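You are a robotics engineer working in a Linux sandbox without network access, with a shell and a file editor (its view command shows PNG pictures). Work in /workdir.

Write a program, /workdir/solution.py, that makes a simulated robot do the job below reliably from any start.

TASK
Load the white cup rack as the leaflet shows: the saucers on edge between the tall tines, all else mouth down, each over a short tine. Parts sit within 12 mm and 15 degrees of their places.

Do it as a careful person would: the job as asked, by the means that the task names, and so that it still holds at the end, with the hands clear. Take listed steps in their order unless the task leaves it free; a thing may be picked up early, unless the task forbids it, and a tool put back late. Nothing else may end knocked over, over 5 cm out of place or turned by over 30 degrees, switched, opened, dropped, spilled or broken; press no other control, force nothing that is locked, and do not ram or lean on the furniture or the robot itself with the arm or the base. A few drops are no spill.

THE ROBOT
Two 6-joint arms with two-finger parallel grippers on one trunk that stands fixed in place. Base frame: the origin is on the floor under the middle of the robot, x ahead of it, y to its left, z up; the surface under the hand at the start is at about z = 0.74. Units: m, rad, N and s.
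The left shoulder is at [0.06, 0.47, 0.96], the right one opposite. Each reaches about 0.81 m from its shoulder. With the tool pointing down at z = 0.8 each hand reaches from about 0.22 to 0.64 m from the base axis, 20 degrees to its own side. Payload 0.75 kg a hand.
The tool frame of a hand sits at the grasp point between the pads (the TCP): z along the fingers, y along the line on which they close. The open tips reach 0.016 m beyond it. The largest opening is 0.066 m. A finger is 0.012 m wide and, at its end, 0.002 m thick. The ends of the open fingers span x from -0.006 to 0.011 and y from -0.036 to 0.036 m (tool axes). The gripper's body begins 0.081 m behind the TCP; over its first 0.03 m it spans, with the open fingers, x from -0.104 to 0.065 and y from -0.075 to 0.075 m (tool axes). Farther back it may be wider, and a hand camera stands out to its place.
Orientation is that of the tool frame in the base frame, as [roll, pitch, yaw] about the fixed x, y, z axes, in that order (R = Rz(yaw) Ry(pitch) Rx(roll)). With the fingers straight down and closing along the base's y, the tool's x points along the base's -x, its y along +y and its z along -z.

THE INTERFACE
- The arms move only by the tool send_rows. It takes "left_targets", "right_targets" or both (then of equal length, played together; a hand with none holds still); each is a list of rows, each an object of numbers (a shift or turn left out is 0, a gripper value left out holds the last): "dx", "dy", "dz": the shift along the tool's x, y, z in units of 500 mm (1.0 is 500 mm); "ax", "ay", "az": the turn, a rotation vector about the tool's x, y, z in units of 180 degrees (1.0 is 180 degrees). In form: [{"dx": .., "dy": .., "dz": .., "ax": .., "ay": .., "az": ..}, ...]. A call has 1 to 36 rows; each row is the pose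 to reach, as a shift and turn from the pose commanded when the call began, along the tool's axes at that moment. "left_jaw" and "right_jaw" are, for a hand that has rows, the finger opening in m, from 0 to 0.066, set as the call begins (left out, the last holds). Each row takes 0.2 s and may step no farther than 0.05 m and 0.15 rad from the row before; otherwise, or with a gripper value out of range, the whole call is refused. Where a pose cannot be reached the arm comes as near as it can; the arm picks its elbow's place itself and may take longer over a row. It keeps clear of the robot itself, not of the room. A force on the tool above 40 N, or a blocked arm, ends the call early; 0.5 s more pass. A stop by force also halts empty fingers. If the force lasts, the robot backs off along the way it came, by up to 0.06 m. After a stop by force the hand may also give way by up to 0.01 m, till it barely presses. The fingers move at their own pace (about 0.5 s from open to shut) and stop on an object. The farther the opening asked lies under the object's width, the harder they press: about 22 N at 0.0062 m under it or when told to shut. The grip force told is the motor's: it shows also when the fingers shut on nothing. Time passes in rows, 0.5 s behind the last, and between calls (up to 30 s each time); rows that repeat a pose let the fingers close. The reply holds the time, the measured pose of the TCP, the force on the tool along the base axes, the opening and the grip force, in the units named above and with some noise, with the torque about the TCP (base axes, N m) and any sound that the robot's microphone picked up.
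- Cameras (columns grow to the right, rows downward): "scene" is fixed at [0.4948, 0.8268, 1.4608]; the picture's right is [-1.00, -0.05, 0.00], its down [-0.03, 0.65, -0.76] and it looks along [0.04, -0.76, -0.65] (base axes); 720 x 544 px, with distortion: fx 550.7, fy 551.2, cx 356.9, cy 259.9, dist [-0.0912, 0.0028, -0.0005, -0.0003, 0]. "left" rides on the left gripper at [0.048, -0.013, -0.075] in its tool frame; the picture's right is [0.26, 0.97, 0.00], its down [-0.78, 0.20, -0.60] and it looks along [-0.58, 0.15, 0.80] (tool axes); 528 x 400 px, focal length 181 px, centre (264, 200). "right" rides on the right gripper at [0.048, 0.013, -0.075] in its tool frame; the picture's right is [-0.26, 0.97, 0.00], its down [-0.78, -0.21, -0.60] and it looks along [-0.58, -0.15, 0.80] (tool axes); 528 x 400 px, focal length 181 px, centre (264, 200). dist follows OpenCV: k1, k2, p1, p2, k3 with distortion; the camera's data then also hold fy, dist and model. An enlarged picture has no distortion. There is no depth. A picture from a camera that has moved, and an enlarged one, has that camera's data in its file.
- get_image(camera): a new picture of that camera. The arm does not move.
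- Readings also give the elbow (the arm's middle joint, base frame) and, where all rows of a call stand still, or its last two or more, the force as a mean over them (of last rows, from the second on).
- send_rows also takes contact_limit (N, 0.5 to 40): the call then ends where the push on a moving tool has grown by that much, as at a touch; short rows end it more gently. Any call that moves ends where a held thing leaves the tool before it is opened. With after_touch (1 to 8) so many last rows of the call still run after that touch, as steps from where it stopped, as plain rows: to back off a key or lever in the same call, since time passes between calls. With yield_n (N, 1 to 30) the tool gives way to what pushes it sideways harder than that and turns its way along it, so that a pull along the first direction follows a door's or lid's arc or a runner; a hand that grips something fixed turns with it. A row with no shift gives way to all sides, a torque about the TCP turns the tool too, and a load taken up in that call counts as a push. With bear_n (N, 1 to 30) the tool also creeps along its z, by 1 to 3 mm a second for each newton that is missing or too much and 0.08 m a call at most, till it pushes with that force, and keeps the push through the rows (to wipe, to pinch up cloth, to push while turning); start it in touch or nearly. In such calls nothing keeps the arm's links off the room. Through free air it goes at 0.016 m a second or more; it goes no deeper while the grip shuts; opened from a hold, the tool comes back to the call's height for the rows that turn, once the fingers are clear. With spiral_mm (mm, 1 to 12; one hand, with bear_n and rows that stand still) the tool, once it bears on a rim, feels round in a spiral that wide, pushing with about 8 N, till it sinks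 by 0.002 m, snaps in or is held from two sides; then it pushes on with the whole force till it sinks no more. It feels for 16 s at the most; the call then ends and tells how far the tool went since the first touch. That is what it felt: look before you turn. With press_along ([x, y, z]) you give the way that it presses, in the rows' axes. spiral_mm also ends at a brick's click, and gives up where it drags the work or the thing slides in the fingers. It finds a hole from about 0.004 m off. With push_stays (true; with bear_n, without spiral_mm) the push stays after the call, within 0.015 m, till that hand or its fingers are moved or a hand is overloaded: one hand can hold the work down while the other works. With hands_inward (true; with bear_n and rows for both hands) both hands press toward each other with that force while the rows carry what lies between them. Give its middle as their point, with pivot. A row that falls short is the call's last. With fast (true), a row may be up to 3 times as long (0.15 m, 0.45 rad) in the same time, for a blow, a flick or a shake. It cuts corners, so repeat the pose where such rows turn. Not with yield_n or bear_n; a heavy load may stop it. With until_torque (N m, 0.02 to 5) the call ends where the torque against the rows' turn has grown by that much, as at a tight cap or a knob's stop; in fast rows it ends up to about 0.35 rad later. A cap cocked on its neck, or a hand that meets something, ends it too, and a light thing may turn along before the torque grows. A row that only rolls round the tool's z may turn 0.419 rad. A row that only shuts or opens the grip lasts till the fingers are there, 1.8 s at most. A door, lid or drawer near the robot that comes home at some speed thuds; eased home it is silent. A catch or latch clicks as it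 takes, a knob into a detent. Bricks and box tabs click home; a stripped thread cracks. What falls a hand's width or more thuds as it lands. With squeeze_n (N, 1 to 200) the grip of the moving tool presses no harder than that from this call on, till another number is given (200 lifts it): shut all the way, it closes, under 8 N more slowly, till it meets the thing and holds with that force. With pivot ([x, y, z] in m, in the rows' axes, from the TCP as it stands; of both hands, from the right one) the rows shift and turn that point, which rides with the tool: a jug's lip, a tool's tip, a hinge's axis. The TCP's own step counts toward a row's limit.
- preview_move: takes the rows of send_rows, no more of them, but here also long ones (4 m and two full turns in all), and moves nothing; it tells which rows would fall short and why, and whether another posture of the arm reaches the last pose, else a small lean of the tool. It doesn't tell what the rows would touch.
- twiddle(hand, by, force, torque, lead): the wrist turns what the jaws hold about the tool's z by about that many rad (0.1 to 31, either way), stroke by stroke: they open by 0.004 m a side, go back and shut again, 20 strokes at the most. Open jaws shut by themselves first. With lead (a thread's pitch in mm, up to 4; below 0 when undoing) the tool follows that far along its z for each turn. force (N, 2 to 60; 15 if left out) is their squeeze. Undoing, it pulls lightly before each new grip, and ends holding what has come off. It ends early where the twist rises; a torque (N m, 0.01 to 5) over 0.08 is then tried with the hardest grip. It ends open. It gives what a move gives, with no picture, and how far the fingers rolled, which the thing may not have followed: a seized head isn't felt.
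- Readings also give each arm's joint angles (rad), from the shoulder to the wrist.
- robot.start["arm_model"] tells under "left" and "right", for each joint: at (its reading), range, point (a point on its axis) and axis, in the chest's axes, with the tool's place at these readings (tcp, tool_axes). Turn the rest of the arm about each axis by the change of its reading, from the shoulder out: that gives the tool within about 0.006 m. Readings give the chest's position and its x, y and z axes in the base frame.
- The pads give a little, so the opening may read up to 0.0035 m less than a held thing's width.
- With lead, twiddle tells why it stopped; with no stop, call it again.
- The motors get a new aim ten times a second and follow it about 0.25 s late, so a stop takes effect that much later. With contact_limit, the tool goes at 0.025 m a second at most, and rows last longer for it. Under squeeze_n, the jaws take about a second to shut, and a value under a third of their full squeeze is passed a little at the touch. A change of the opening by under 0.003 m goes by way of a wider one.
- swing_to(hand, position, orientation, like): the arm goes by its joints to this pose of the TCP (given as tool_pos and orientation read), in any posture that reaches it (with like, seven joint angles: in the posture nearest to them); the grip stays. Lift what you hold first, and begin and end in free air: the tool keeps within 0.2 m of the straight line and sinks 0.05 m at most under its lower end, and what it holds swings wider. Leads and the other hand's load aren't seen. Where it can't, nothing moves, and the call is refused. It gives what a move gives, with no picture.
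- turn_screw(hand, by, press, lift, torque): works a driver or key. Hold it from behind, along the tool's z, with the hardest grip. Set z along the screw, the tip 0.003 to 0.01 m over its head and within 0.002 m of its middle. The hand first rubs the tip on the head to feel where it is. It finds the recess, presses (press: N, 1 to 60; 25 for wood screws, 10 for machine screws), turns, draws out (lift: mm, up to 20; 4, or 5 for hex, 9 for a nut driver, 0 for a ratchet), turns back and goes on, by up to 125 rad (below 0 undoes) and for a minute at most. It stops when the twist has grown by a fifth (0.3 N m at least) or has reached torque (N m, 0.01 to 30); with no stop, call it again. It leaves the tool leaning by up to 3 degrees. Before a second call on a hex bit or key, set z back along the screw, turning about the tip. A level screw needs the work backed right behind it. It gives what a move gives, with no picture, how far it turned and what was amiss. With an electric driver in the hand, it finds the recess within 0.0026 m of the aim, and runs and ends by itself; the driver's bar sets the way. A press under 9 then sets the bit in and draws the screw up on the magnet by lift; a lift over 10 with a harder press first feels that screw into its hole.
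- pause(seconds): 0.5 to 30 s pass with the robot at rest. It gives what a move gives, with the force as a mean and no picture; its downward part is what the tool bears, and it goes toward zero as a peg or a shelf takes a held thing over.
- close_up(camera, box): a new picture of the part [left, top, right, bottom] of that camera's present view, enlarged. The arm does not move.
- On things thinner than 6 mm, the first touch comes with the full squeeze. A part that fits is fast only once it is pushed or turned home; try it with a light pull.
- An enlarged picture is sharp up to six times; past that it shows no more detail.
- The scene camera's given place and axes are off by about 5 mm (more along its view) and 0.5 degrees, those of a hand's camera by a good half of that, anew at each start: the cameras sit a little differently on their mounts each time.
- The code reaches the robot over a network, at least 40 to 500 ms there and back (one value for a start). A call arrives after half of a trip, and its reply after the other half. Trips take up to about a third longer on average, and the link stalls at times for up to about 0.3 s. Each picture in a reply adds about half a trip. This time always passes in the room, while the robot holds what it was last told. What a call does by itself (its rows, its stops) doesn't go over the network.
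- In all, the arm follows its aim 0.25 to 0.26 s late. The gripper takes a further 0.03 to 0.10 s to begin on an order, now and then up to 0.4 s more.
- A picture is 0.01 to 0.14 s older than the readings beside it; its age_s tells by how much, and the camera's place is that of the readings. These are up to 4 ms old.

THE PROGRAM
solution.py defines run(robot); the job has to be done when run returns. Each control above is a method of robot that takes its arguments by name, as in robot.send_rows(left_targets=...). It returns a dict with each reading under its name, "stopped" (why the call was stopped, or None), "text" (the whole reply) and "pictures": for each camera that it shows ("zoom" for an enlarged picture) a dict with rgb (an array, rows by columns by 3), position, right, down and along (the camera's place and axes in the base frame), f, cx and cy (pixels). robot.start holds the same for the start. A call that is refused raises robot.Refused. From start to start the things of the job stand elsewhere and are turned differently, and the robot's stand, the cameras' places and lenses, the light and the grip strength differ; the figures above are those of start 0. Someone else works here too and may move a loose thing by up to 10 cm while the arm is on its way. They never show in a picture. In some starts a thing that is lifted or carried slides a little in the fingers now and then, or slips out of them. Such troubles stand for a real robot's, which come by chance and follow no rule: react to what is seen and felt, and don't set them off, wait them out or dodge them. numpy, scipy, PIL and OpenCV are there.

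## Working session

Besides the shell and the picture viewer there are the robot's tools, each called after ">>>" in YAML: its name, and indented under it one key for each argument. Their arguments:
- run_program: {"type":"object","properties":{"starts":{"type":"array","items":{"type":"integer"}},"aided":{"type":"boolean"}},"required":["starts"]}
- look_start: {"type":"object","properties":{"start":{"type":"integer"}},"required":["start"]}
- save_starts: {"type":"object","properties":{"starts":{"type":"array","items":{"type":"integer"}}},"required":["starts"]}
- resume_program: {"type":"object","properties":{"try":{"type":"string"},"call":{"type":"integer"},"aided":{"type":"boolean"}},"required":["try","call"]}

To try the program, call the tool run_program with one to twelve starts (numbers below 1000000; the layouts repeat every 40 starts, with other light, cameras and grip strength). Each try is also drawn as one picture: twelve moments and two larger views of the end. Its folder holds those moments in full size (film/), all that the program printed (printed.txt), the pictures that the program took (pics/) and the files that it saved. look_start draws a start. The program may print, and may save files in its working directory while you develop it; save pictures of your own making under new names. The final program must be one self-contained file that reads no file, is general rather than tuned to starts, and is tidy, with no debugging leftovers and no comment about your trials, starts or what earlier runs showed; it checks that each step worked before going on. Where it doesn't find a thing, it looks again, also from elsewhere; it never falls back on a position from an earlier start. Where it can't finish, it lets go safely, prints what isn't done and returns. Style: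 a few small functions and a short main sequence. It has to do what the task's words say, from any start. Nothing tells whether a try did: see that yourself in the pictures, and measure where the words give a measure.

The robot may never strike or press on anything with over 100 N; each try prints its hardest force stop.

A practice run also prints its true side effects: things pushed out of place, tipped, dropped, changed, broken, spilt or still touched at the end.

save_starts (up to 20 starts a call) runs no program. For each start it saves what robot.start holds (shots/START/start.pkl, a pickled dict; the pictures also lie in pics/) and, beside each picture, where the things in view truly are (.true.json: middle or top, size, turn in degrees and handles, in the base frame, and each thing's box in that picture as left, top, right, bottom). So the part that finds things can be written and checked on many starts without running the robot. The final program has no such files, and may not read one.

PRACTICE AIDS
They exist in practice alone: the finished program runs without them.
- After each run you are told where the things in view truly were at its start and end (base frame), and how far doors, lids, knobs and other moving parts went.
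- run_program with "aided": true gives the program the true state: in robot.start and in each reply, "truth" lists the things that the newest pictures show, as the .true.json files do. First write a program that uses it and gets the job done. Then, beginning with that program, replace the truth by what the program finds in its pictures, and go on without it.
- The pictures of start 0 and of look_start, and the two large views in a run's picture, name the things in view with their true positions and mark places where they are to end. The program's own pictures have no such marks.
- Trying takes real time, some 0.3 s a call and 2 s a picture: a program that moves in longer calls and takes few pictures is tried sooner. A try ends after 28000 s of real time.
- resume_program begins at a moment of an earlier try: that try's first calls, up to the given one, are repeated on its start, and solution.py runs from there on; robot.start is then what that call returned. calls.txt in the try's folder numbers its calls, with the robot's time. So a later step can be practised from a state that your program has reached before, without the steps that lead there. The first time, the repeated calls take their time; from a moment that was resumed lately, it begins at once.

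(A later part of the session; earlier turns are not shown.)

>>> run_program:
  starts: [0,2,5,9,13,21,24,26,27,31,32,38]
  aided: true

```text
start 0: the program ran to its end; ended at 241 s after 98 calls; force stops 1, the hardest at 40 N; side effects: none; picture: runs/012_start0/film.png
truly, at the start (base frame, m): espresso saucer middle [0.62, 0.449, 0.808], turned -90.0 degrees; espresso saucer middle [0.62, 0.403, 0.808], turned -90.0 degrees; espresso saucer middle [0.62, 0.357, 0.808], turned -90.0 degrees; espresso saucer middle [0.62, 0.311, 0.808], turned -90.0 degrees; espresso cup middle [0.505, 0.43, 0.775], turned -90.0 degrees; espresso cup middle [0.505, 0.335, 0.775], turned -90.0 degrees; espresso cup middle [0.413, 0.43, 0.775], turned -90.0 degrees; espresso cup middle [0.393, 0.352, 0.775], turned 76.0 degrees; shot glass middle [0.657, -0.191, 0.778], turned 22.0 degrees; shot glass middle [0.779, -0.284, 0.76], turned 104.0 degrees; shot glass middle [0.573, -0.225, 0.778], turned -90.0 degrees; shot glass middle [0.629, -0.446, 0.77], turned 159.0 degrees; egg cup middle [0.488, -0.23, 0.77], turned -90.0 degrees; egg cup middle [0.488, -0.322, 0.77], turned -90.0 degrees; egg cup middle [0.406, -0.23, 0.77], turned -90.0 degrees; egg cup middle [0.406, -0.322, 0.77], turned -90.0 degrees
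truly, at the end (base frame, m): espresso saucer middle [0.62, 0.449, 0.808], turned -90.0 degrees; espresso saucer middle [0.62, 0.403, 0.808], turned -90.0 degrees; espresso saucer middle [0.62, 0.357, 0.808], turned -90.0 degrees; espresso saucer middle [0.62, 0.311, 0.808], turned -90.0 degrees; espresso cup middle [0.505, 0.43, 0.775], turned -90.0 degrees; espresso cup middle [0.505, 0.335, 0.775], turned -90.0 degrees; espresso cup middle [0.413, 0.43, 0.775], turned -90.0 degrees; espresso cup middle [0.393, 0.352, 0.775], turned 76.0 degrees; shot glass middle [0.657, -0.191, 0.778], turned 22.0 degrees; shot glass middle [0.779, -0.284, 0.76], turned 104.0 degrees; shot glass middle [0.573, -0.225, 0.778], turned -90.0 degrees; shot glass middle [0.629, -0.446, 0.77], turned 159.0 degrees; egg cup middle [0.488, -0.23, 0.77], turned -90.0 degrees; egg cup middle [0.488, -0.322, 0.77], turned -90.0 degrees; egg cup middle [0.406, -0.23, 0.77], turned -90.0 degrees; egg cup middle [0.406, -0.322, 0.77], turned -90.0 degrees

start 2: the program ran to its end; ended at 245 s after 88 calls; force stops 1, the hardest at 40 N; side effects: none; picture: runs/012_start2/film.png
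truly, at the start (base frame, m): espresso saucer middle [0.62, 0.299, 0.808], turned -90.0 degrees; espresso saucer middle [0.62, 0.253, 0.808], turned -90.0 degrees; espresso saucer middle [0.62, 0.207, 0.808], turned -90.0 degrees; espresso saucer middle [0.62, 0.161, 0.808], turned -90.0 degrees; espresso cup middle [0.505, 0.28, 0.775], turned -90.0 degrees; espresso cup middle [0.505, 0.185, 0.775], turned -90.0 degrees; espresso cup middle [0.413, 0.28, 0.775], turned -90.0 degrees; espresso cup middle [0.413, 0.185, 0.775], turned -90.0 degrees; shot glass middle [0.781, -0.527, 0.76], turned 93.0 degrees; shot glass middle [0.624, -0.395, 0.778], turned 48.0 degrees; shot glass middle [0.436, -0.601, 0.77], turned -53.0 degrees; shot glass middle [0.586, -0.502, 0.778], turned 31.0 degrees; egg cup middle [0.488, -0.38, 0.77], turned -90.0 degrees; egg cup middle [0.478, -0.465, 0.77], turned 102.0 degrees; egg cup middle [0.424, -0.379, 0.77], turned -7.0 degrees; egg cup middle [0.406, -0.472, 0.77], turned -90.0 degrees
truly, at the end (base frame, m): espresso saucer middle [0.62, 0.299, 0.808], turned -90.0 degrees; espresso saucer middle [0.62, 0.253, 0.808], turned -90.0 degrees; espresso saucer middle [0.62, 0.207, 0.808], turned -90.0 degrees; espresso saucer middle [0.62, 0.161, 0.808], turned -90.0 degrees; espresso cup middle [0.505, 0.28, 0.775], turned -90.0 degrees; espresso cup middle [0.505, 0.185, 0.775], turned -90.0 degrees; espresso cup middle [0.413, 0.28, 0.775], turned -90.0 degrees; espresso cup middle [0.413, 0.185, 0.775], turned -90.0 degrees; shot glass middle [0.781, -0.527, 0.76], turned 93.0 degrees; shot glass middle [0.624, -0.395, 0.778], turned 48.0 degrees; shot glass middle [0.436, -0.601, 0.77], turned -53.0 degrees; shot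 glass middle [0.586, -0.502, 0.778], turned 31.0 degrees; egg cup middle [0.488, -0.38, 0.77], turned -90.0 degrees; egg cup middle [0.478, -0.465, 0.77], turned 102.0 degrees; egg cup middle [0.424, -0.379, 0.77], turned -7.0 degrees; egg cup middle [0.406, -0.472, 0.77], turned -90.0 degrees

start 5: the program ran to its end; ended at 266 s after 104 calls; force stops 0; side effects: none; picture: runs/012_start5/film.png
truly, at the start (base frame, m): espresso saucer middle [0.62, 0.449, 0.808], turned -90.0 degrees; espresso saucer middle [0.62, 0.403, 0.808], turned -90.0 degrees; espresso saucer middle [0.62, 0.357, 0.808], turned -90.0 degrees; espresso saucer middle [0.62, 0.311, 0.808], turned -90.0 degrees; espresso cup middle [0.505, 0.43, 0.775], turned -90.0 degrees; espresso cup middle [0.505, 0.335, 0.775], turned -90.0 degrees; espresso cup middle [0.413, 0.43, 0.775], turned -90.0 degrees; espresso cup middle [0.418, 0.342, 0.775], turned -37.0 degrees; shot glass middle [0.691, -0.288, 0.778], turned 159.0 degrees; shot glass middle [0.346, -0.446, 0.76], turned 165.0 degrees; shot glass middle [0.555, -0.381, 0.778], turned -160.0 degrees; shot glass middle [0.715, -0.458, 0.76], turned 18.0 degrees; egg cup middle [0.502, -0.234, 0.77], turned -38.0 degrees; egg cup middle [0.495, -0.311, 0.77], turned 100.0 degrees; egg cup middle [0.407, -0.214, 0.77], turned -130.0 degrees; egg cup middle [0.406, -0.322, 0.77], turned -90.0 degrees
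truly, at the end (base frame, m): espresso saucer middle [0.62, 0.449, 0.808], turned -90.0 degrees; espresso saucer middle [0.62, 0.403, 0.808], turned -90.0 degrees; espresso saucer middle [0.62, 0.357, 0.808], turned -90.0 degrees; espresso saucer middle [0.62, 0.311, 0.808], turned -90.0 degrees; espresso cup middle [0.505, 0.43, 0.775], turned -90.0 degrees; espresso cup middle [0.505, 0.335, 0.775], turned -90.0 degrees; espresso cup middle [0.413, 0.43, 0.775], turned -90.0 degrees; espresso cup middle [0.418, 0.342, 0.775], turned -37.0 degrees; shot glass middle [0.691, -0.288, 0.778], turned 159.0 degrees; shot glass middle [0.346, -0.446, 0.76], turned 165.0 degrees; shot glass middle [0.555, -0.381, 0.778], turned -160.0 degrees; shot glass middle [0.715, -0.458, 0.76], turned 18.0 degrees; egg cup middle [0.502, -0.234, 0.77], turned -38.0 degrees; egg cup middle [0.495, -0.311, 0.77], turned 100.0 degrees; egg cup middle [0.407, -0.214, 0.77], turned -130.0 degrees; egg cup middle [0.406, -0.322, 0.77], turned -90.0 degrees

start 9: the program ran to its end; ended at 236 s after 89 calls; force stops 1, the hardest at 40 N; side effects: none; picture: runs/012_start9/film.png
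truly, at the start (base frame, m): espresso saucer middle [0.52, 0.399, 0.808], turned -90.0 degrees; espresso saucer middle [0.52, 0.353, 0.808], turned -90.0 degrees; espresso saucer middle [0.52, 0.307, 0.808], turned -90.0 degrees; espresso saucer middle [0.52, 0.261, 0.808], turned -90.0 degrees; espresso cup middle [0.405, 0.38, 0.775], turned -90.0 degrees; espresso cup middle [0.405, 0.285, 0.775], turned -90.0 degrees; espresso cup middle [0.311, 0.399, 0.775], turned 132.0 degrees; espresso cup middle [0.313, 0.285, 0.775], turned -90.0 degrees; shot glass middle [0.656, -0.036, 0.76], turned 96.0 degrees; shot glass middle [0.287, -0.512, 0.76], turned -171.0 degrees; shot glass middle [0.504, -0.308, 0.778], turned 26.0 degrees; shot glass middle [0.498, -0.466, 0.77], turned 144.0 degrees; egg cup middle [0.388, -0.28, 0.77], turned -90.0 degrees; egg cup middle [0.388, -0.372, 0.77], turned -90.0 degrees; egg cup middle [0.306, -0.28, 0.77], turned -90.0 degrees; egg cup middle [0.306, -0.372, 0.77], turned -90.0 degrees
truly, at the end (base frame, m): espresso saucer middle [0.52, 0.399, 0.808], turned -90.0 degrees; espresso saucer middle [0.52, 0.353, 0.808], turned -90.0 degrees; espresso saucer middle [0.52, 0.307, 0.808], turned -90.0 degrees; espresso saucer middle [0.52, 0.261, 0.808], turned -90.0 degrees; espresso cup middle [0.405, 0.38, 0.775], turned -90.0 degrees; espresso cup middle [0.405, 0.285, 0.775], turned -90.0 degrees; espresso cup middle [0.311, 0.399, 0.775], turned 132.0 degrees; espresso cup middle [0.313, 0.285, 0.775], turned -90.0 degrees; shot glass middle [0.287, -0.512, 0.76], turned -171.0 degrees; shot glass middle [0.504, -0.308, 0.778], turned 26.0 degrees; shot glass middle [0.498, -0.466, 0.77], turned 144.0 degrees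; egg cup middle [0.388, -0.28, 0.77], turned -90.0 degrees; egg cup middle [0.388, -0.372, 0.77], turned -90.0 degrees; egg cup middle [0.306, -0.28, 0.77], turned -90.0 degrees; egg cup middle [0.306, -0.372, 0.77], turned -90.0 degrees

start 13: the program ran to its end; ended at 276 s after 105 calls; force stops 0; side effects: none; picture: runs/012_start13/film.png
truly, at the start (base frame, m): espresso saucer middle [0.57, 0.349, 0.808], turned -90.0 degrees; espresso saucer middle [0.57, 0.303, 0.808], turned -90.0 degrees; espresso saucer middle [0.57, 0.257, 0.808], turned -90.0 degrees; espresso saucer middle [0.57, 0.211, 0.808], turned -90.0 degrees; espresso cup middle [0.443, 0.317, 0.775], turned 135.0 degrees; espresso cup middle [0.455, 0.235, 0.775], turned -90.0 degrees; espresso cup middle [0.355, 0.321, 0.775], turned 106.0 degrees; espresso cup middle [0.363, 0.235, 0.775], turned -90.0 degrees; shot glass middle [0.725, -0.387, 0.759], turned -95.0 degrees; shot glass middle [0.526, -0.389, 0.778], turned 86.0 degrees; shot glass middle [0.72, -0.511, 0.76], turned 55.0 degrees; shot glass middle [0.537, -0.326, 0.778], turned -5.0 degrees; egg cup middle [0.438, -0.33, 0.77], turned -90.0 degrees; egg cup middle [0.438, -0.422, 0.77], turned -90.0 degrees; egg cup middle [0.356, -0.33, 0.77], turned -90.0 degrees; egg cup middle [0.341, -0.439, 0.77], turned 57.0 degrees
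truly, at the end (base frame, m): espresso saucer middle [0.57, 0.349, 0.808], turned -90.0 degrees; espresso saucer middle [0.57, 0.303, 0.808], turned -90.0 degrees; espresso saucer middle [0.57, 0.257, 0.808], turned -90.0 degrees; espresso saucer middle [0.57, 0.211, 0.808], turned -90.0 degrees; espresso cup middle [0.443, 0.317, 0.775], turned 135.0 degrees; espresso cup middle [0.455, 0.235, 0.775], turned -90.0 degrees; espresso cup middle [0.355, 0.321, 0.775], turned 106.0 degrees; espresso cup middle [0.363, 0.235, 0.775], turned -90.0 degrees; shot glass middle [0.725, -0.387, 0.759], turned -95.0 degrees; shot glass middle [0.526, -0.389, 0.778], turned 86.0 degrees; shot glass middle [0.72, -0.511, 0.76], turned 55.0 degrees; shot glass middle [0.537, -0.326, 0.778], turned -5.0 degrees; egg cup middle [0.438, -0.33, 0.77], turned -90.0 degrees; egg cup middle [0.438, -0.422, 0.77], turned -90.0 degrees; egg cup middle [0.356, -0.33, 0.77], turned -90.0 degrees; egg cup middle [0.341, -0.439, 0.77], turned 57.0 degrees

start 21: the program ran to its end; ended at 117 s after 41 calls; force stops 0; side effects: none; picture: runs/012_start21/film.png
truly, at the start (base frame, m): espresso saucer middle [0.52, 0.349, 0.808], turned -90.0 degrees; espresso saucer middle [0.52, 0.303, 0.808], turned -90.0 degrees; espresso saucer middle [0.52, 0.257, 0.808], turned -90.0 degrees; espresso saucer middle [0.52, 0.211, 0.808], turned -90.0 degrees; espresso cup middle [0.405, 0.33, 0.775], turned -90.0 degrees; espresso cup middle [0.405, 0.235, 0.775], turned -90.0 degrees; espresso cup middle [0.327, 0.34, 0.775], turned 116.0 degrees; espresso cup middle [0.313, 0.235, 0.775], turned -90.0 degrees; shot glass middle [0.472, -0.456, 0.778], turned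 153.0 degrees; shot glass middle [0.67, -0.237, 0.76], turned -112.0 degrees; shot glass middle [0.553, -0.535, 0.77], turned -82.0 degrees; shot glass middle [0.677, -0.31, 0.77], turned 1.0 degrees; egg cup middle [0.388, -0.33, 0.77], turned -90.0 degrees; egg cup middle [0.388, -0.422, 0.77], turned -90.0 degrees; egg cup middle [0.291, -0.317, 0.77], turned 104.0 degrees; egg cup middle [0.306, -0.422, 0.77], turned -90.0 degrees
truly, at the end (base frame, m): espresso saucer middle [0.52, 0.349, 0.808], turned -90.0 degrees; espresso saucer middle [0.52, 0.303, 0.808], turned -90.0 degrees; espresso saucer middle [0.52, 0.257, 0.808], turned -90.0 degrees; espresso saucer middle [0.52, 0.211, 0.808], turned -90.0 degrees; espresso cup middle [0.405, 0.33, 0.775], turned -90.0 degrees; espresso cup middle [0.405, 0.235, 0.775], turned -90.0 degrees; espresso cup middle [0.327, 0.34, 0.775], turned 116.0 degrees; espresso cup middle [0.313, 0.235, 0.775], turned -90.0 degrees; shot glass middle [0.472, -0.456, 0.778], turned 153.0 degrees; shot glass middle [0.67, -0.237, 0.76], turned -112.0 degrees; shot glass middle [0.553, -0.535, 0.77], turned -82.0 degrees; shot glass middle [0.677, -0.31, 0.77], turned 1.0 degrees; egg cup middle [0.388, -0.33, 0.77], turned -90.0 degrees; egg cup middle [0.388, -0.422, 0.77], turned -90.0 degrees; egg cup middle [0.291, -0.317, 0.77], turned 104.0 degrees; egg cup middle [0.306, -0.422, 0.77], turned -90.0 degrees

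start 24: the program ran to its end; ended at 247 s after 104 calls; force stops 0; side effects: none; picture: runs/012_start24/film.png
truly, at the start (base frame, m): espresso saucer middle [0.67, 0.399, 0.808], turned -90.0 degrees; espresso saucer middle [0.67, 0.353, 0.808], turned -90.0 degrees; espresso saucer middle [0.67, 0.307, 0.808], turned -90.0 degrees; espresso saucer middle [0.67, 0.261, 0.808], turned -90.0 degrees; espresso cup middle [0.555, 0.38, 0.775], turned -90.0 degrees; espresso cup middle [0.555, 0.285, 0.775], turned -90.0 degrees; espresso cup middle [0.486, 0.377, 0.775], turned -92.0 degrees; espresso cup middle [0.463, 0.285, 0.775], turned -90.0 degrees; shot glass middle [0.699, -0.322, 0.778], turned -165.0 degrees; shot glass middle [0.623, -0.275, 0.778], turned -90.0 degrees; shot glass middle [0.529, -0.468, 0.77], turned -93.0 degrees; egg cup middle [0.535, -0.264, 0.77], turned 156.0 degrees; egg cup middle [0.533, -0.389, 0.77], turned 14.0 degrees; egg cup middle [0.439, -0.258, 0.77], turned 149.0 degrees; egg cup middle [0.45, -0.386, 0.77], turned -121.0 degrees; cup rack middle [0.578, 0.0, 0.793], turned -90.0 degrees
truly, at the end (base frame, m): espresso saucer middle [0.67, 0.399, 0.808], turned -90.0 degrees; espresso saucer middle [0.67, 0.353, 0.808], turned -90.0 degrees; espresso saucer middle [0.67, 0.307, 0.808], turned -90.0 degrees; espresso saucer middle [0.67, 0.261, 0.808], turned -90.0 degrees; espresso cup middle [0.555, 0.38, 0.775], turned -90.0 degrees; espresso cup middle [0.555, 0.285, 0.775], turned -90.0 degrees; espresso cup middle [0.486, 0.377, 0.775], turned -92.0 degrees; espresso cup middle [0.463, 0.285, 0.775], turned -90.0 degrees; shot glass middle [0.699, -0.322, 0.778], turned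 -165.0 degrees; shot glass middle [0.643, -0.528, 0.77], turned 120.0 degrees; shot glass middle [0.623, -0.275, 0.778], turned -90.0 degrees; shot glass middle [0.529, -0.468, 0.77], turned -93.0 degrees; egg cup middle [0.535, -0.264, 0.77], turned 156.0 degrees; egg cup middle [0.533, -0.389, 0.77], turned 14.0 degrees; egg cup middle [0.439, -0.258, 0.77], turned 149.0 degrees; egg cup middle [0.45, -0.386, 0.77], turned -121.0 degrees

start 26: the program ran to its end; ended at 315 s after 109 calls; force stops 0; side effects: none; picture: runs/012_start26/film.png
truly, at the start (base frame, m): espresso saucer middle [0.52, 0.449, 0.808], turned -90.0 degrees; espresso saucer middle [0.52, 0.403, 0.808], turned -90.0 degrees; espresso saucer middle [0.52, 0.357, 0.808], turned -90.0 degrees; espresso saucer middle [0.52, 0.311, 0.808], turned -90.0 degrees; espresso cup middle [0.405, 0.43, 0.775], turned -90.0 degrees; espresso cup middle [0.405, 0.335, 0.775], turned -90.0 degrees; espresso cup middle [0.313, 0.43, 0.775], turned -90.0 degrees; espresso cup middle [0.296, 0.341, 0.775], turned -125.0 degrees; shot glass middle [0.757, -0.336, 0.77], turned -174.0 degrees; shot glass middle [0.656, -0.009, 0.766], turned -27.0 degrees; shot glass middle [0.693, -0.24, 0.77], turned 175.0 degrees; egg cup middle [0.388, -0.23, 0.77], turned -90.0 degrees; egg cup middle [0.388, -0.322, 0.77], turned -90.0 degrees; egg cup middle [0.306, -0.23, 0.77], turned -90.0 degrees; egg cup middle [0.306, -0.322, 0.77], turned -90.0 degrees; cup rack middle [0.428, 0.05, 0.793], turned -90.0 degrees
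truly, at the end (base frame, m): espresso saucer middle [0.52, 0.449, 0.808], turned -90.0 degrees; espresso saucer middle [0.52, 0.403, 0.808], turned -90.0 degrees; espresso saucer middle [0.52, 0.357, 0.808], turned -90.0 degrees; espresso saucer middle [0.52, 0.311, 0.808], turned -90.0 degrees; espresso cup middle [0.405, 0.43, 0.775], turned -90.0 degrees; espresso cup middle [0.405, 0.335, 0.775], turned -90.0 degrees; espresso cup middle [0.313, 0.43, 0.775], turned -90.0 degrees; espresso cup middle [0.296, 0.341, 0.775], turned -125.0 degrees; shot glass middle [0.486, -0.378, 0.778], turned -119.0 degrees; shot glass middle [0.757, -0.336, 0.77], turned -174.0 degrees; shot glass middle [0.656, -0.009, 0.766], turned -27.0 degrees; shot glass middle [0.693, -0.24, 0.77], turned 175.0 degrees; egg cup middle [0.388, -0.23, 0.77], turned -90.0 degrees; egg cup middle [0.388, -0.322, 0.77], turned -90.0 degrees; egg cup middle [0.306, -0.23, 0.77], turned -90.0 degrees; egg cup middle [0.306, -0.322, 0.77], turned -90.0 degrees

start 27: the program ran to its end; ended at 296 s after 104 calls; force stops 0; side effects: none; picture: runs/012_start27/film.png
truly, at the start (base frame, m): espresso saucer middle [0.57, 0.449, 0.808], turned -90.0 degrees; espresso saucer middle [0.57, 0.403, 0.808], turned -90.0 degrees; espresso saucer middle [0.57, 0.357, 0.808], turned -90.0 degrees; espresso saucer middle [0.57, 0.311, 0.808], turned -90.0 degrees; espresso cup middle [0.455, 0.43, 0.775], turned -90.0 degrees; espresso cup middle [0.455, 0.335, 0.775], turned -90.0 degrees; espresso cup middle [0.366, 0.446, 0.775], turned -92.0 degrees; espresso cup middle [0.363, 0.335, 0.775], turned -90.0 degrees; shot glass middle [0.671, -0.449, 0.76], turned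 -51.0 degrees; shot glass middle [0.637, -0.323, 0.778], turned -1.0 degrees; shot glass middle [0.731, -0.259, 0.76], turned 79.0 degrees; shot glass middle [0.465, -0.452, 0.76], turned 1.0 degrees; egg cup middle [0.438, -0.23, 0.77], turned -90.0 degrees; egg cup middle [0.419, -0.323, 0.77], turned 90.0 degrees; egg cup middle [0.355, -0.208, 0.77], turned -15.0 degrees; egg cup middle [0.356, -0.322, 0.77], turned -90.0 degrees
truly, at the end (base frame, m): espresso saucer middle [0.57, 0.449, 0.808], turned -90.0 degrees; espresso saucer middle [0.57, 0.403, 0.808], turned -90.0 degrees; espresso saucer middle [0.57, 0.357, 0.808], turned -90.0 degrees; espresso saucer middle [0.57, 0.311, 0.808], turned -90.0 degrees; espresso cup middle [0.455, 0.43, 0.775], turned -90.0 degrees; espresso cup middle [0.455, 0.335, 0.775], turned -90.0 degrees; espresso cup middle [0.366, 0.446, 0.775], turned -92.0 degrees; espresso cup middle [0.363, 0.335, 0.775], turned -90.0 degrees; shot glass middle [0.671, -0.449, 0.76], turned -51.0 degrees; shot glass middle [0.637, -0.323, 0.778], turned -1.0 degrees; shot glass middle [0.731, -0.259, 0.76], turned 79.0 degrees; shot glass middle [0.465, -0.452, 0.76], turned 1.0 degrees; egg cup middle [0.438, -0.23, 0.77], turned -90.0 degrees; egg cup middle [0.419, -0.323, 0.77], turned 90.0 degrees; egg cup middle [0.355, -0.208, 0.77], turned -15.0 degrees; egg cup middle [0.356, -0.322, 0.77], turned -90.0 degrees

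start 31: the program ran to its end; ended at 264 s after 105 calls; force stops 0; side effects: none; picture: runs/012_start31/film.png
truly, at the start (base frame, m): espresso saucer middle [0.62, 0.349, 0.808], turned -90.0 degrees; espresso saucer middle [0.62, 0.303, 0.808], turned -90.0 degrees; espresso saucer middle [0.62, 0.257, 0.808], turned -90.0 degrees; espresso saucer middle [0.62, 0.211, 0.808], turned -90.0 degrees; espresso cup middle [0.505, 0.33, 0.775], turned -90.0 degrees; espresso cup middle [0.505, 0.235, 0.775], turned -90.0 degrees; espresso cup middle [0.413, 0.33, 0.775], turned -90.0 degrees; espresso cup middle [0.413, 0.235, 0.775], turned -90.0 degrees; shot glass middle [0.606, -0.333, 0.778], turned -125.0 degrees; shot glass middle [0.78, -0.276, 0.76], turned -109.0 degrees; shot glass middle [0.634, -0.565, 0.77], turned -107.0 degrees; shot glass middle [0.673, -0.41, 0.778], turned 42.0 degrees; egg cup middle [0.488, -0.33, 0.77], turned -90.0 degrees; egg cup middle [0.488, -0.422, 0.77], turned -90.0 degrees; egg cup middle [0.388, -0.344, 0.77], turned -41.0 degrees; egg cup middle [0.406, -0.422, 0.77], turned -90.0 degrees
truly, at the end (base frame, m): espresso saucer middle [0.62, 0.349, 0.808], turned -90.0 degrees; espresso saucer middle [0.62, 0.303, 0.808], turned -90.0 degrees; espresso saucer middle [0.62, 0.257, 0.808], turned -90.0 degrees; espresso saucer middle [0.62, 0.211, 0.808], turned -90.0 degrees; espresso cup middle [0.505, 0.33, 0.775], turned -90.0 degrees; espresso cup middle [0.505, 0.235, 0.775], turned -90.0 degrees; espresso cup middle [0.413, 0.33, 0.775], turned -90.0 degrees; espresso cup middle [0.413, 0.235, 0.775], turned -90.0 degrees; shot glass middle [0.606, -0.333, 0.778], turned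 -125.0 degrees; shot glass middle [0.78, -0.276, 0.76], turned -109.0 degrees; shot glass middle [0.634, -0.565, 0.77], turned -107.0 degrees; shot glass middle [0.673, -0.41, 0.778], turned 42.0 degrees; egg cup middle [0.488, -0.33, 0.77], turned -90.0 degrees; egg cup middle [0.488, -0.422, 0.77], turned -90.0 degrees; egg cup middle [0.388, -0.344, 0.77], turned -41.0 degrees; egg cup middle [0.406, -0.422, 0.77], turned -90.0 degrees

start 32: the program ran to its end; ended at 240 s after 86 calls; force stops 1, the hardest at 40 N; side effects: none; picture: runs/012_start32/film.png
truly, at the start (base frame, m): espresso saucer middle [0.52, 0.349, 0.808], turned -90.0 degrees; espresso saucer middle [0.52, 0.303, 0.808], turned -90.0 degrees; espresso saucer middle [0.52, 0.257, 0.808], turned -90.0 degrees; espresso saucer middle [0.52, 0.211, 0.808], turned -90.0 degrees; espresso cup middle [0.405, 0.33, 0.775], turned -90.0 degrees; espresso cup middle [0.405, 0.235, 0.775], turned -90.0 degrees; espresso cup middle [0.313, 0.33, 0.775], turned -90.0 degrees; espresso cup middle [0.313, 0.235, 0.775], turned -90.0 degrees; shot glass middle [0.366, -0.544, 0.77], turned -131.0 degrees; shot glass middle [0.674, -0.384, 0.77], turned -49.0 degrees; shot glass middle [0.654, -0.141, 0.766], turned -30.0 degrees; shot glass middle [0.503, -0.438, 0.778], turned 142.0 degrees; egg cup middle [0.378, -0.309, 0.77], turned -132.0 degrees; egg cup middle [0.392, -0.405, 0.77], turned 128.0 degrees; egg cup middle [0.3, -0.302, 0.77], turned 103.0 degrees; egg cup middle [0.305, -0.399, 0.77], turned 30.0 degrees
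truly, at the end (base frame, m): espresso saucer middle [0.52, 0.349, 0.808], turned -90.0 degrees; espresso saucer middle [0.52, 0.303, 0.808], turned -90.0 degrees; espresso saucer middle [0.52, 0.257, 0.808], turned -90.0 degrees; espresso saucer middle [0.52, 0.211, 0.808], turned -90.0 degrees; espresso cup middle [0.405, 0.33, 0.775], turned -90.0 degrees; espresso cup middle [0.405, 0.235, 0.775], turned -90.0 degrees; espresso cup middle [0.313, 0.33, 0.775], turned -90.0 degrees; espresso cup middle [0.313, 0.235, 0.775], turned -90.0 degrees; shot glass middle [0.366, -0.544, 0.77], turned -131.0 degrees; shot glass middle [0.674, -0.384, 0.77], turned -49.0 degrees; shot glass middle [0.654, -0.141, 0.766], turned -30.0 degrees; shot glass middle [0.503, -0.438, 0.778], turned 142.0 degrees; egg cup middle [0.378, -0.309, 0.77], turned -132.0 degrees; egg cup middle [0.392, -0.405, 0.77], turned 128.0 degrees; egg cup middle [0.3, -0.302, 0.77], turned 103.0 degrees; egg cup middle [0.305, -0.399, 0.77], turned 30.0 degrees

start 38: the program ran to its end; ended at 260 s after 90 calls; force stops 1, the hardest at 47 N; side effects: none; picture: runs/012_start38/film.png
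truly, at the start (base frame, m): espresso saucer middle [0.57, 0.399, 0.808], turned -90.0 degrees; espresso saucer middle [0.57, 0.353, 0.808], turned -90.0 degrees; espresso saucer middle [0.57, 0.307, 0.808], turned -90.0 degrees; espresso saucer middle [0.57, 0.261, 0.808], turned -90.0 degrees; espresso cup middle [0.442, 0.381, 0.775], turned 19.0 degrees; espresso cup middle [0.455, 0.285, 0.775], turned -90.0 degrees; espresso cup middle [0.363, 0.38, 0.775], turned -90.0 degrees; espresso cup middle [0.339, 0.301, 0.775], turned 152.0 degrees; shot glass middle [0.724, -0.29, 0.76], turned -84.0 degrees; shot glass middle [0.656, -0.482, 0.76], turned 34.0 degrees; shot glass middle [0.343, -0.496, 0.76], turned -175.0 degrees; shot glass middle [0.502, -0.255, 0.778], turned -14.0 degrees; egg cup middle [0.43, -0.294, 0.77], turned 107.0 degrees; egg cup middle [0.438, -0.372, 0.77], turned -90.0 degrees; egg cup middle [0.356, -0.28, 0.77], turned -90.0 degrees; egg cup middle [0.356, -0.372, 0.77], turned -90.0 degrees
truly, at the end (base frame, m): espresso saucer middle [0.57, 0.399, 0.808], turned -90.0 degrees; espresso saucer middle [0.57, 0.353, 0.808], turned -90.0 degrees; espresso saucer middle [0.57, 0.307, 0.808], turned -90.0 degrees; espresso saucer middle [0.57, 0.261, 0.808], turned -90.0 degrees; espresso cup middle [0.442, 0.381, 0.775], turned 19.0 degrees; espresso cup middle [0.455, 0.285, 0.775], turned -90.0 degrees; espresso cup middle [0.363, 0.38, 0.775], turned -90.0 degrees; espresso cup middle [0.339, 0.301, 0.775], turned 152.0 degrees; shot glass middle [0.724, -0.29, 0.76], turned -84.0 degrees; shot glass middle [0.656, -0.482, 0.76], turned 34.0 degrees; shot glass middle [0.343, -0.496, 0.76], turned -175.0 degrees;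 shot glass middle [0.502, -0.255, 0.778], turned -14.0 degrees; egg cup middle [0.43, -0.294, 0.77], turned 107.0 degrees; egg cup middle [0.438, -0.372, 0.77], turned -90.0 degrees; egg cup middle [0.356, -0.28, 0.77], turned -90.0 degrees; egg cup middle [0.356, -0.372, 0.77], turned -90.0 degrees
```

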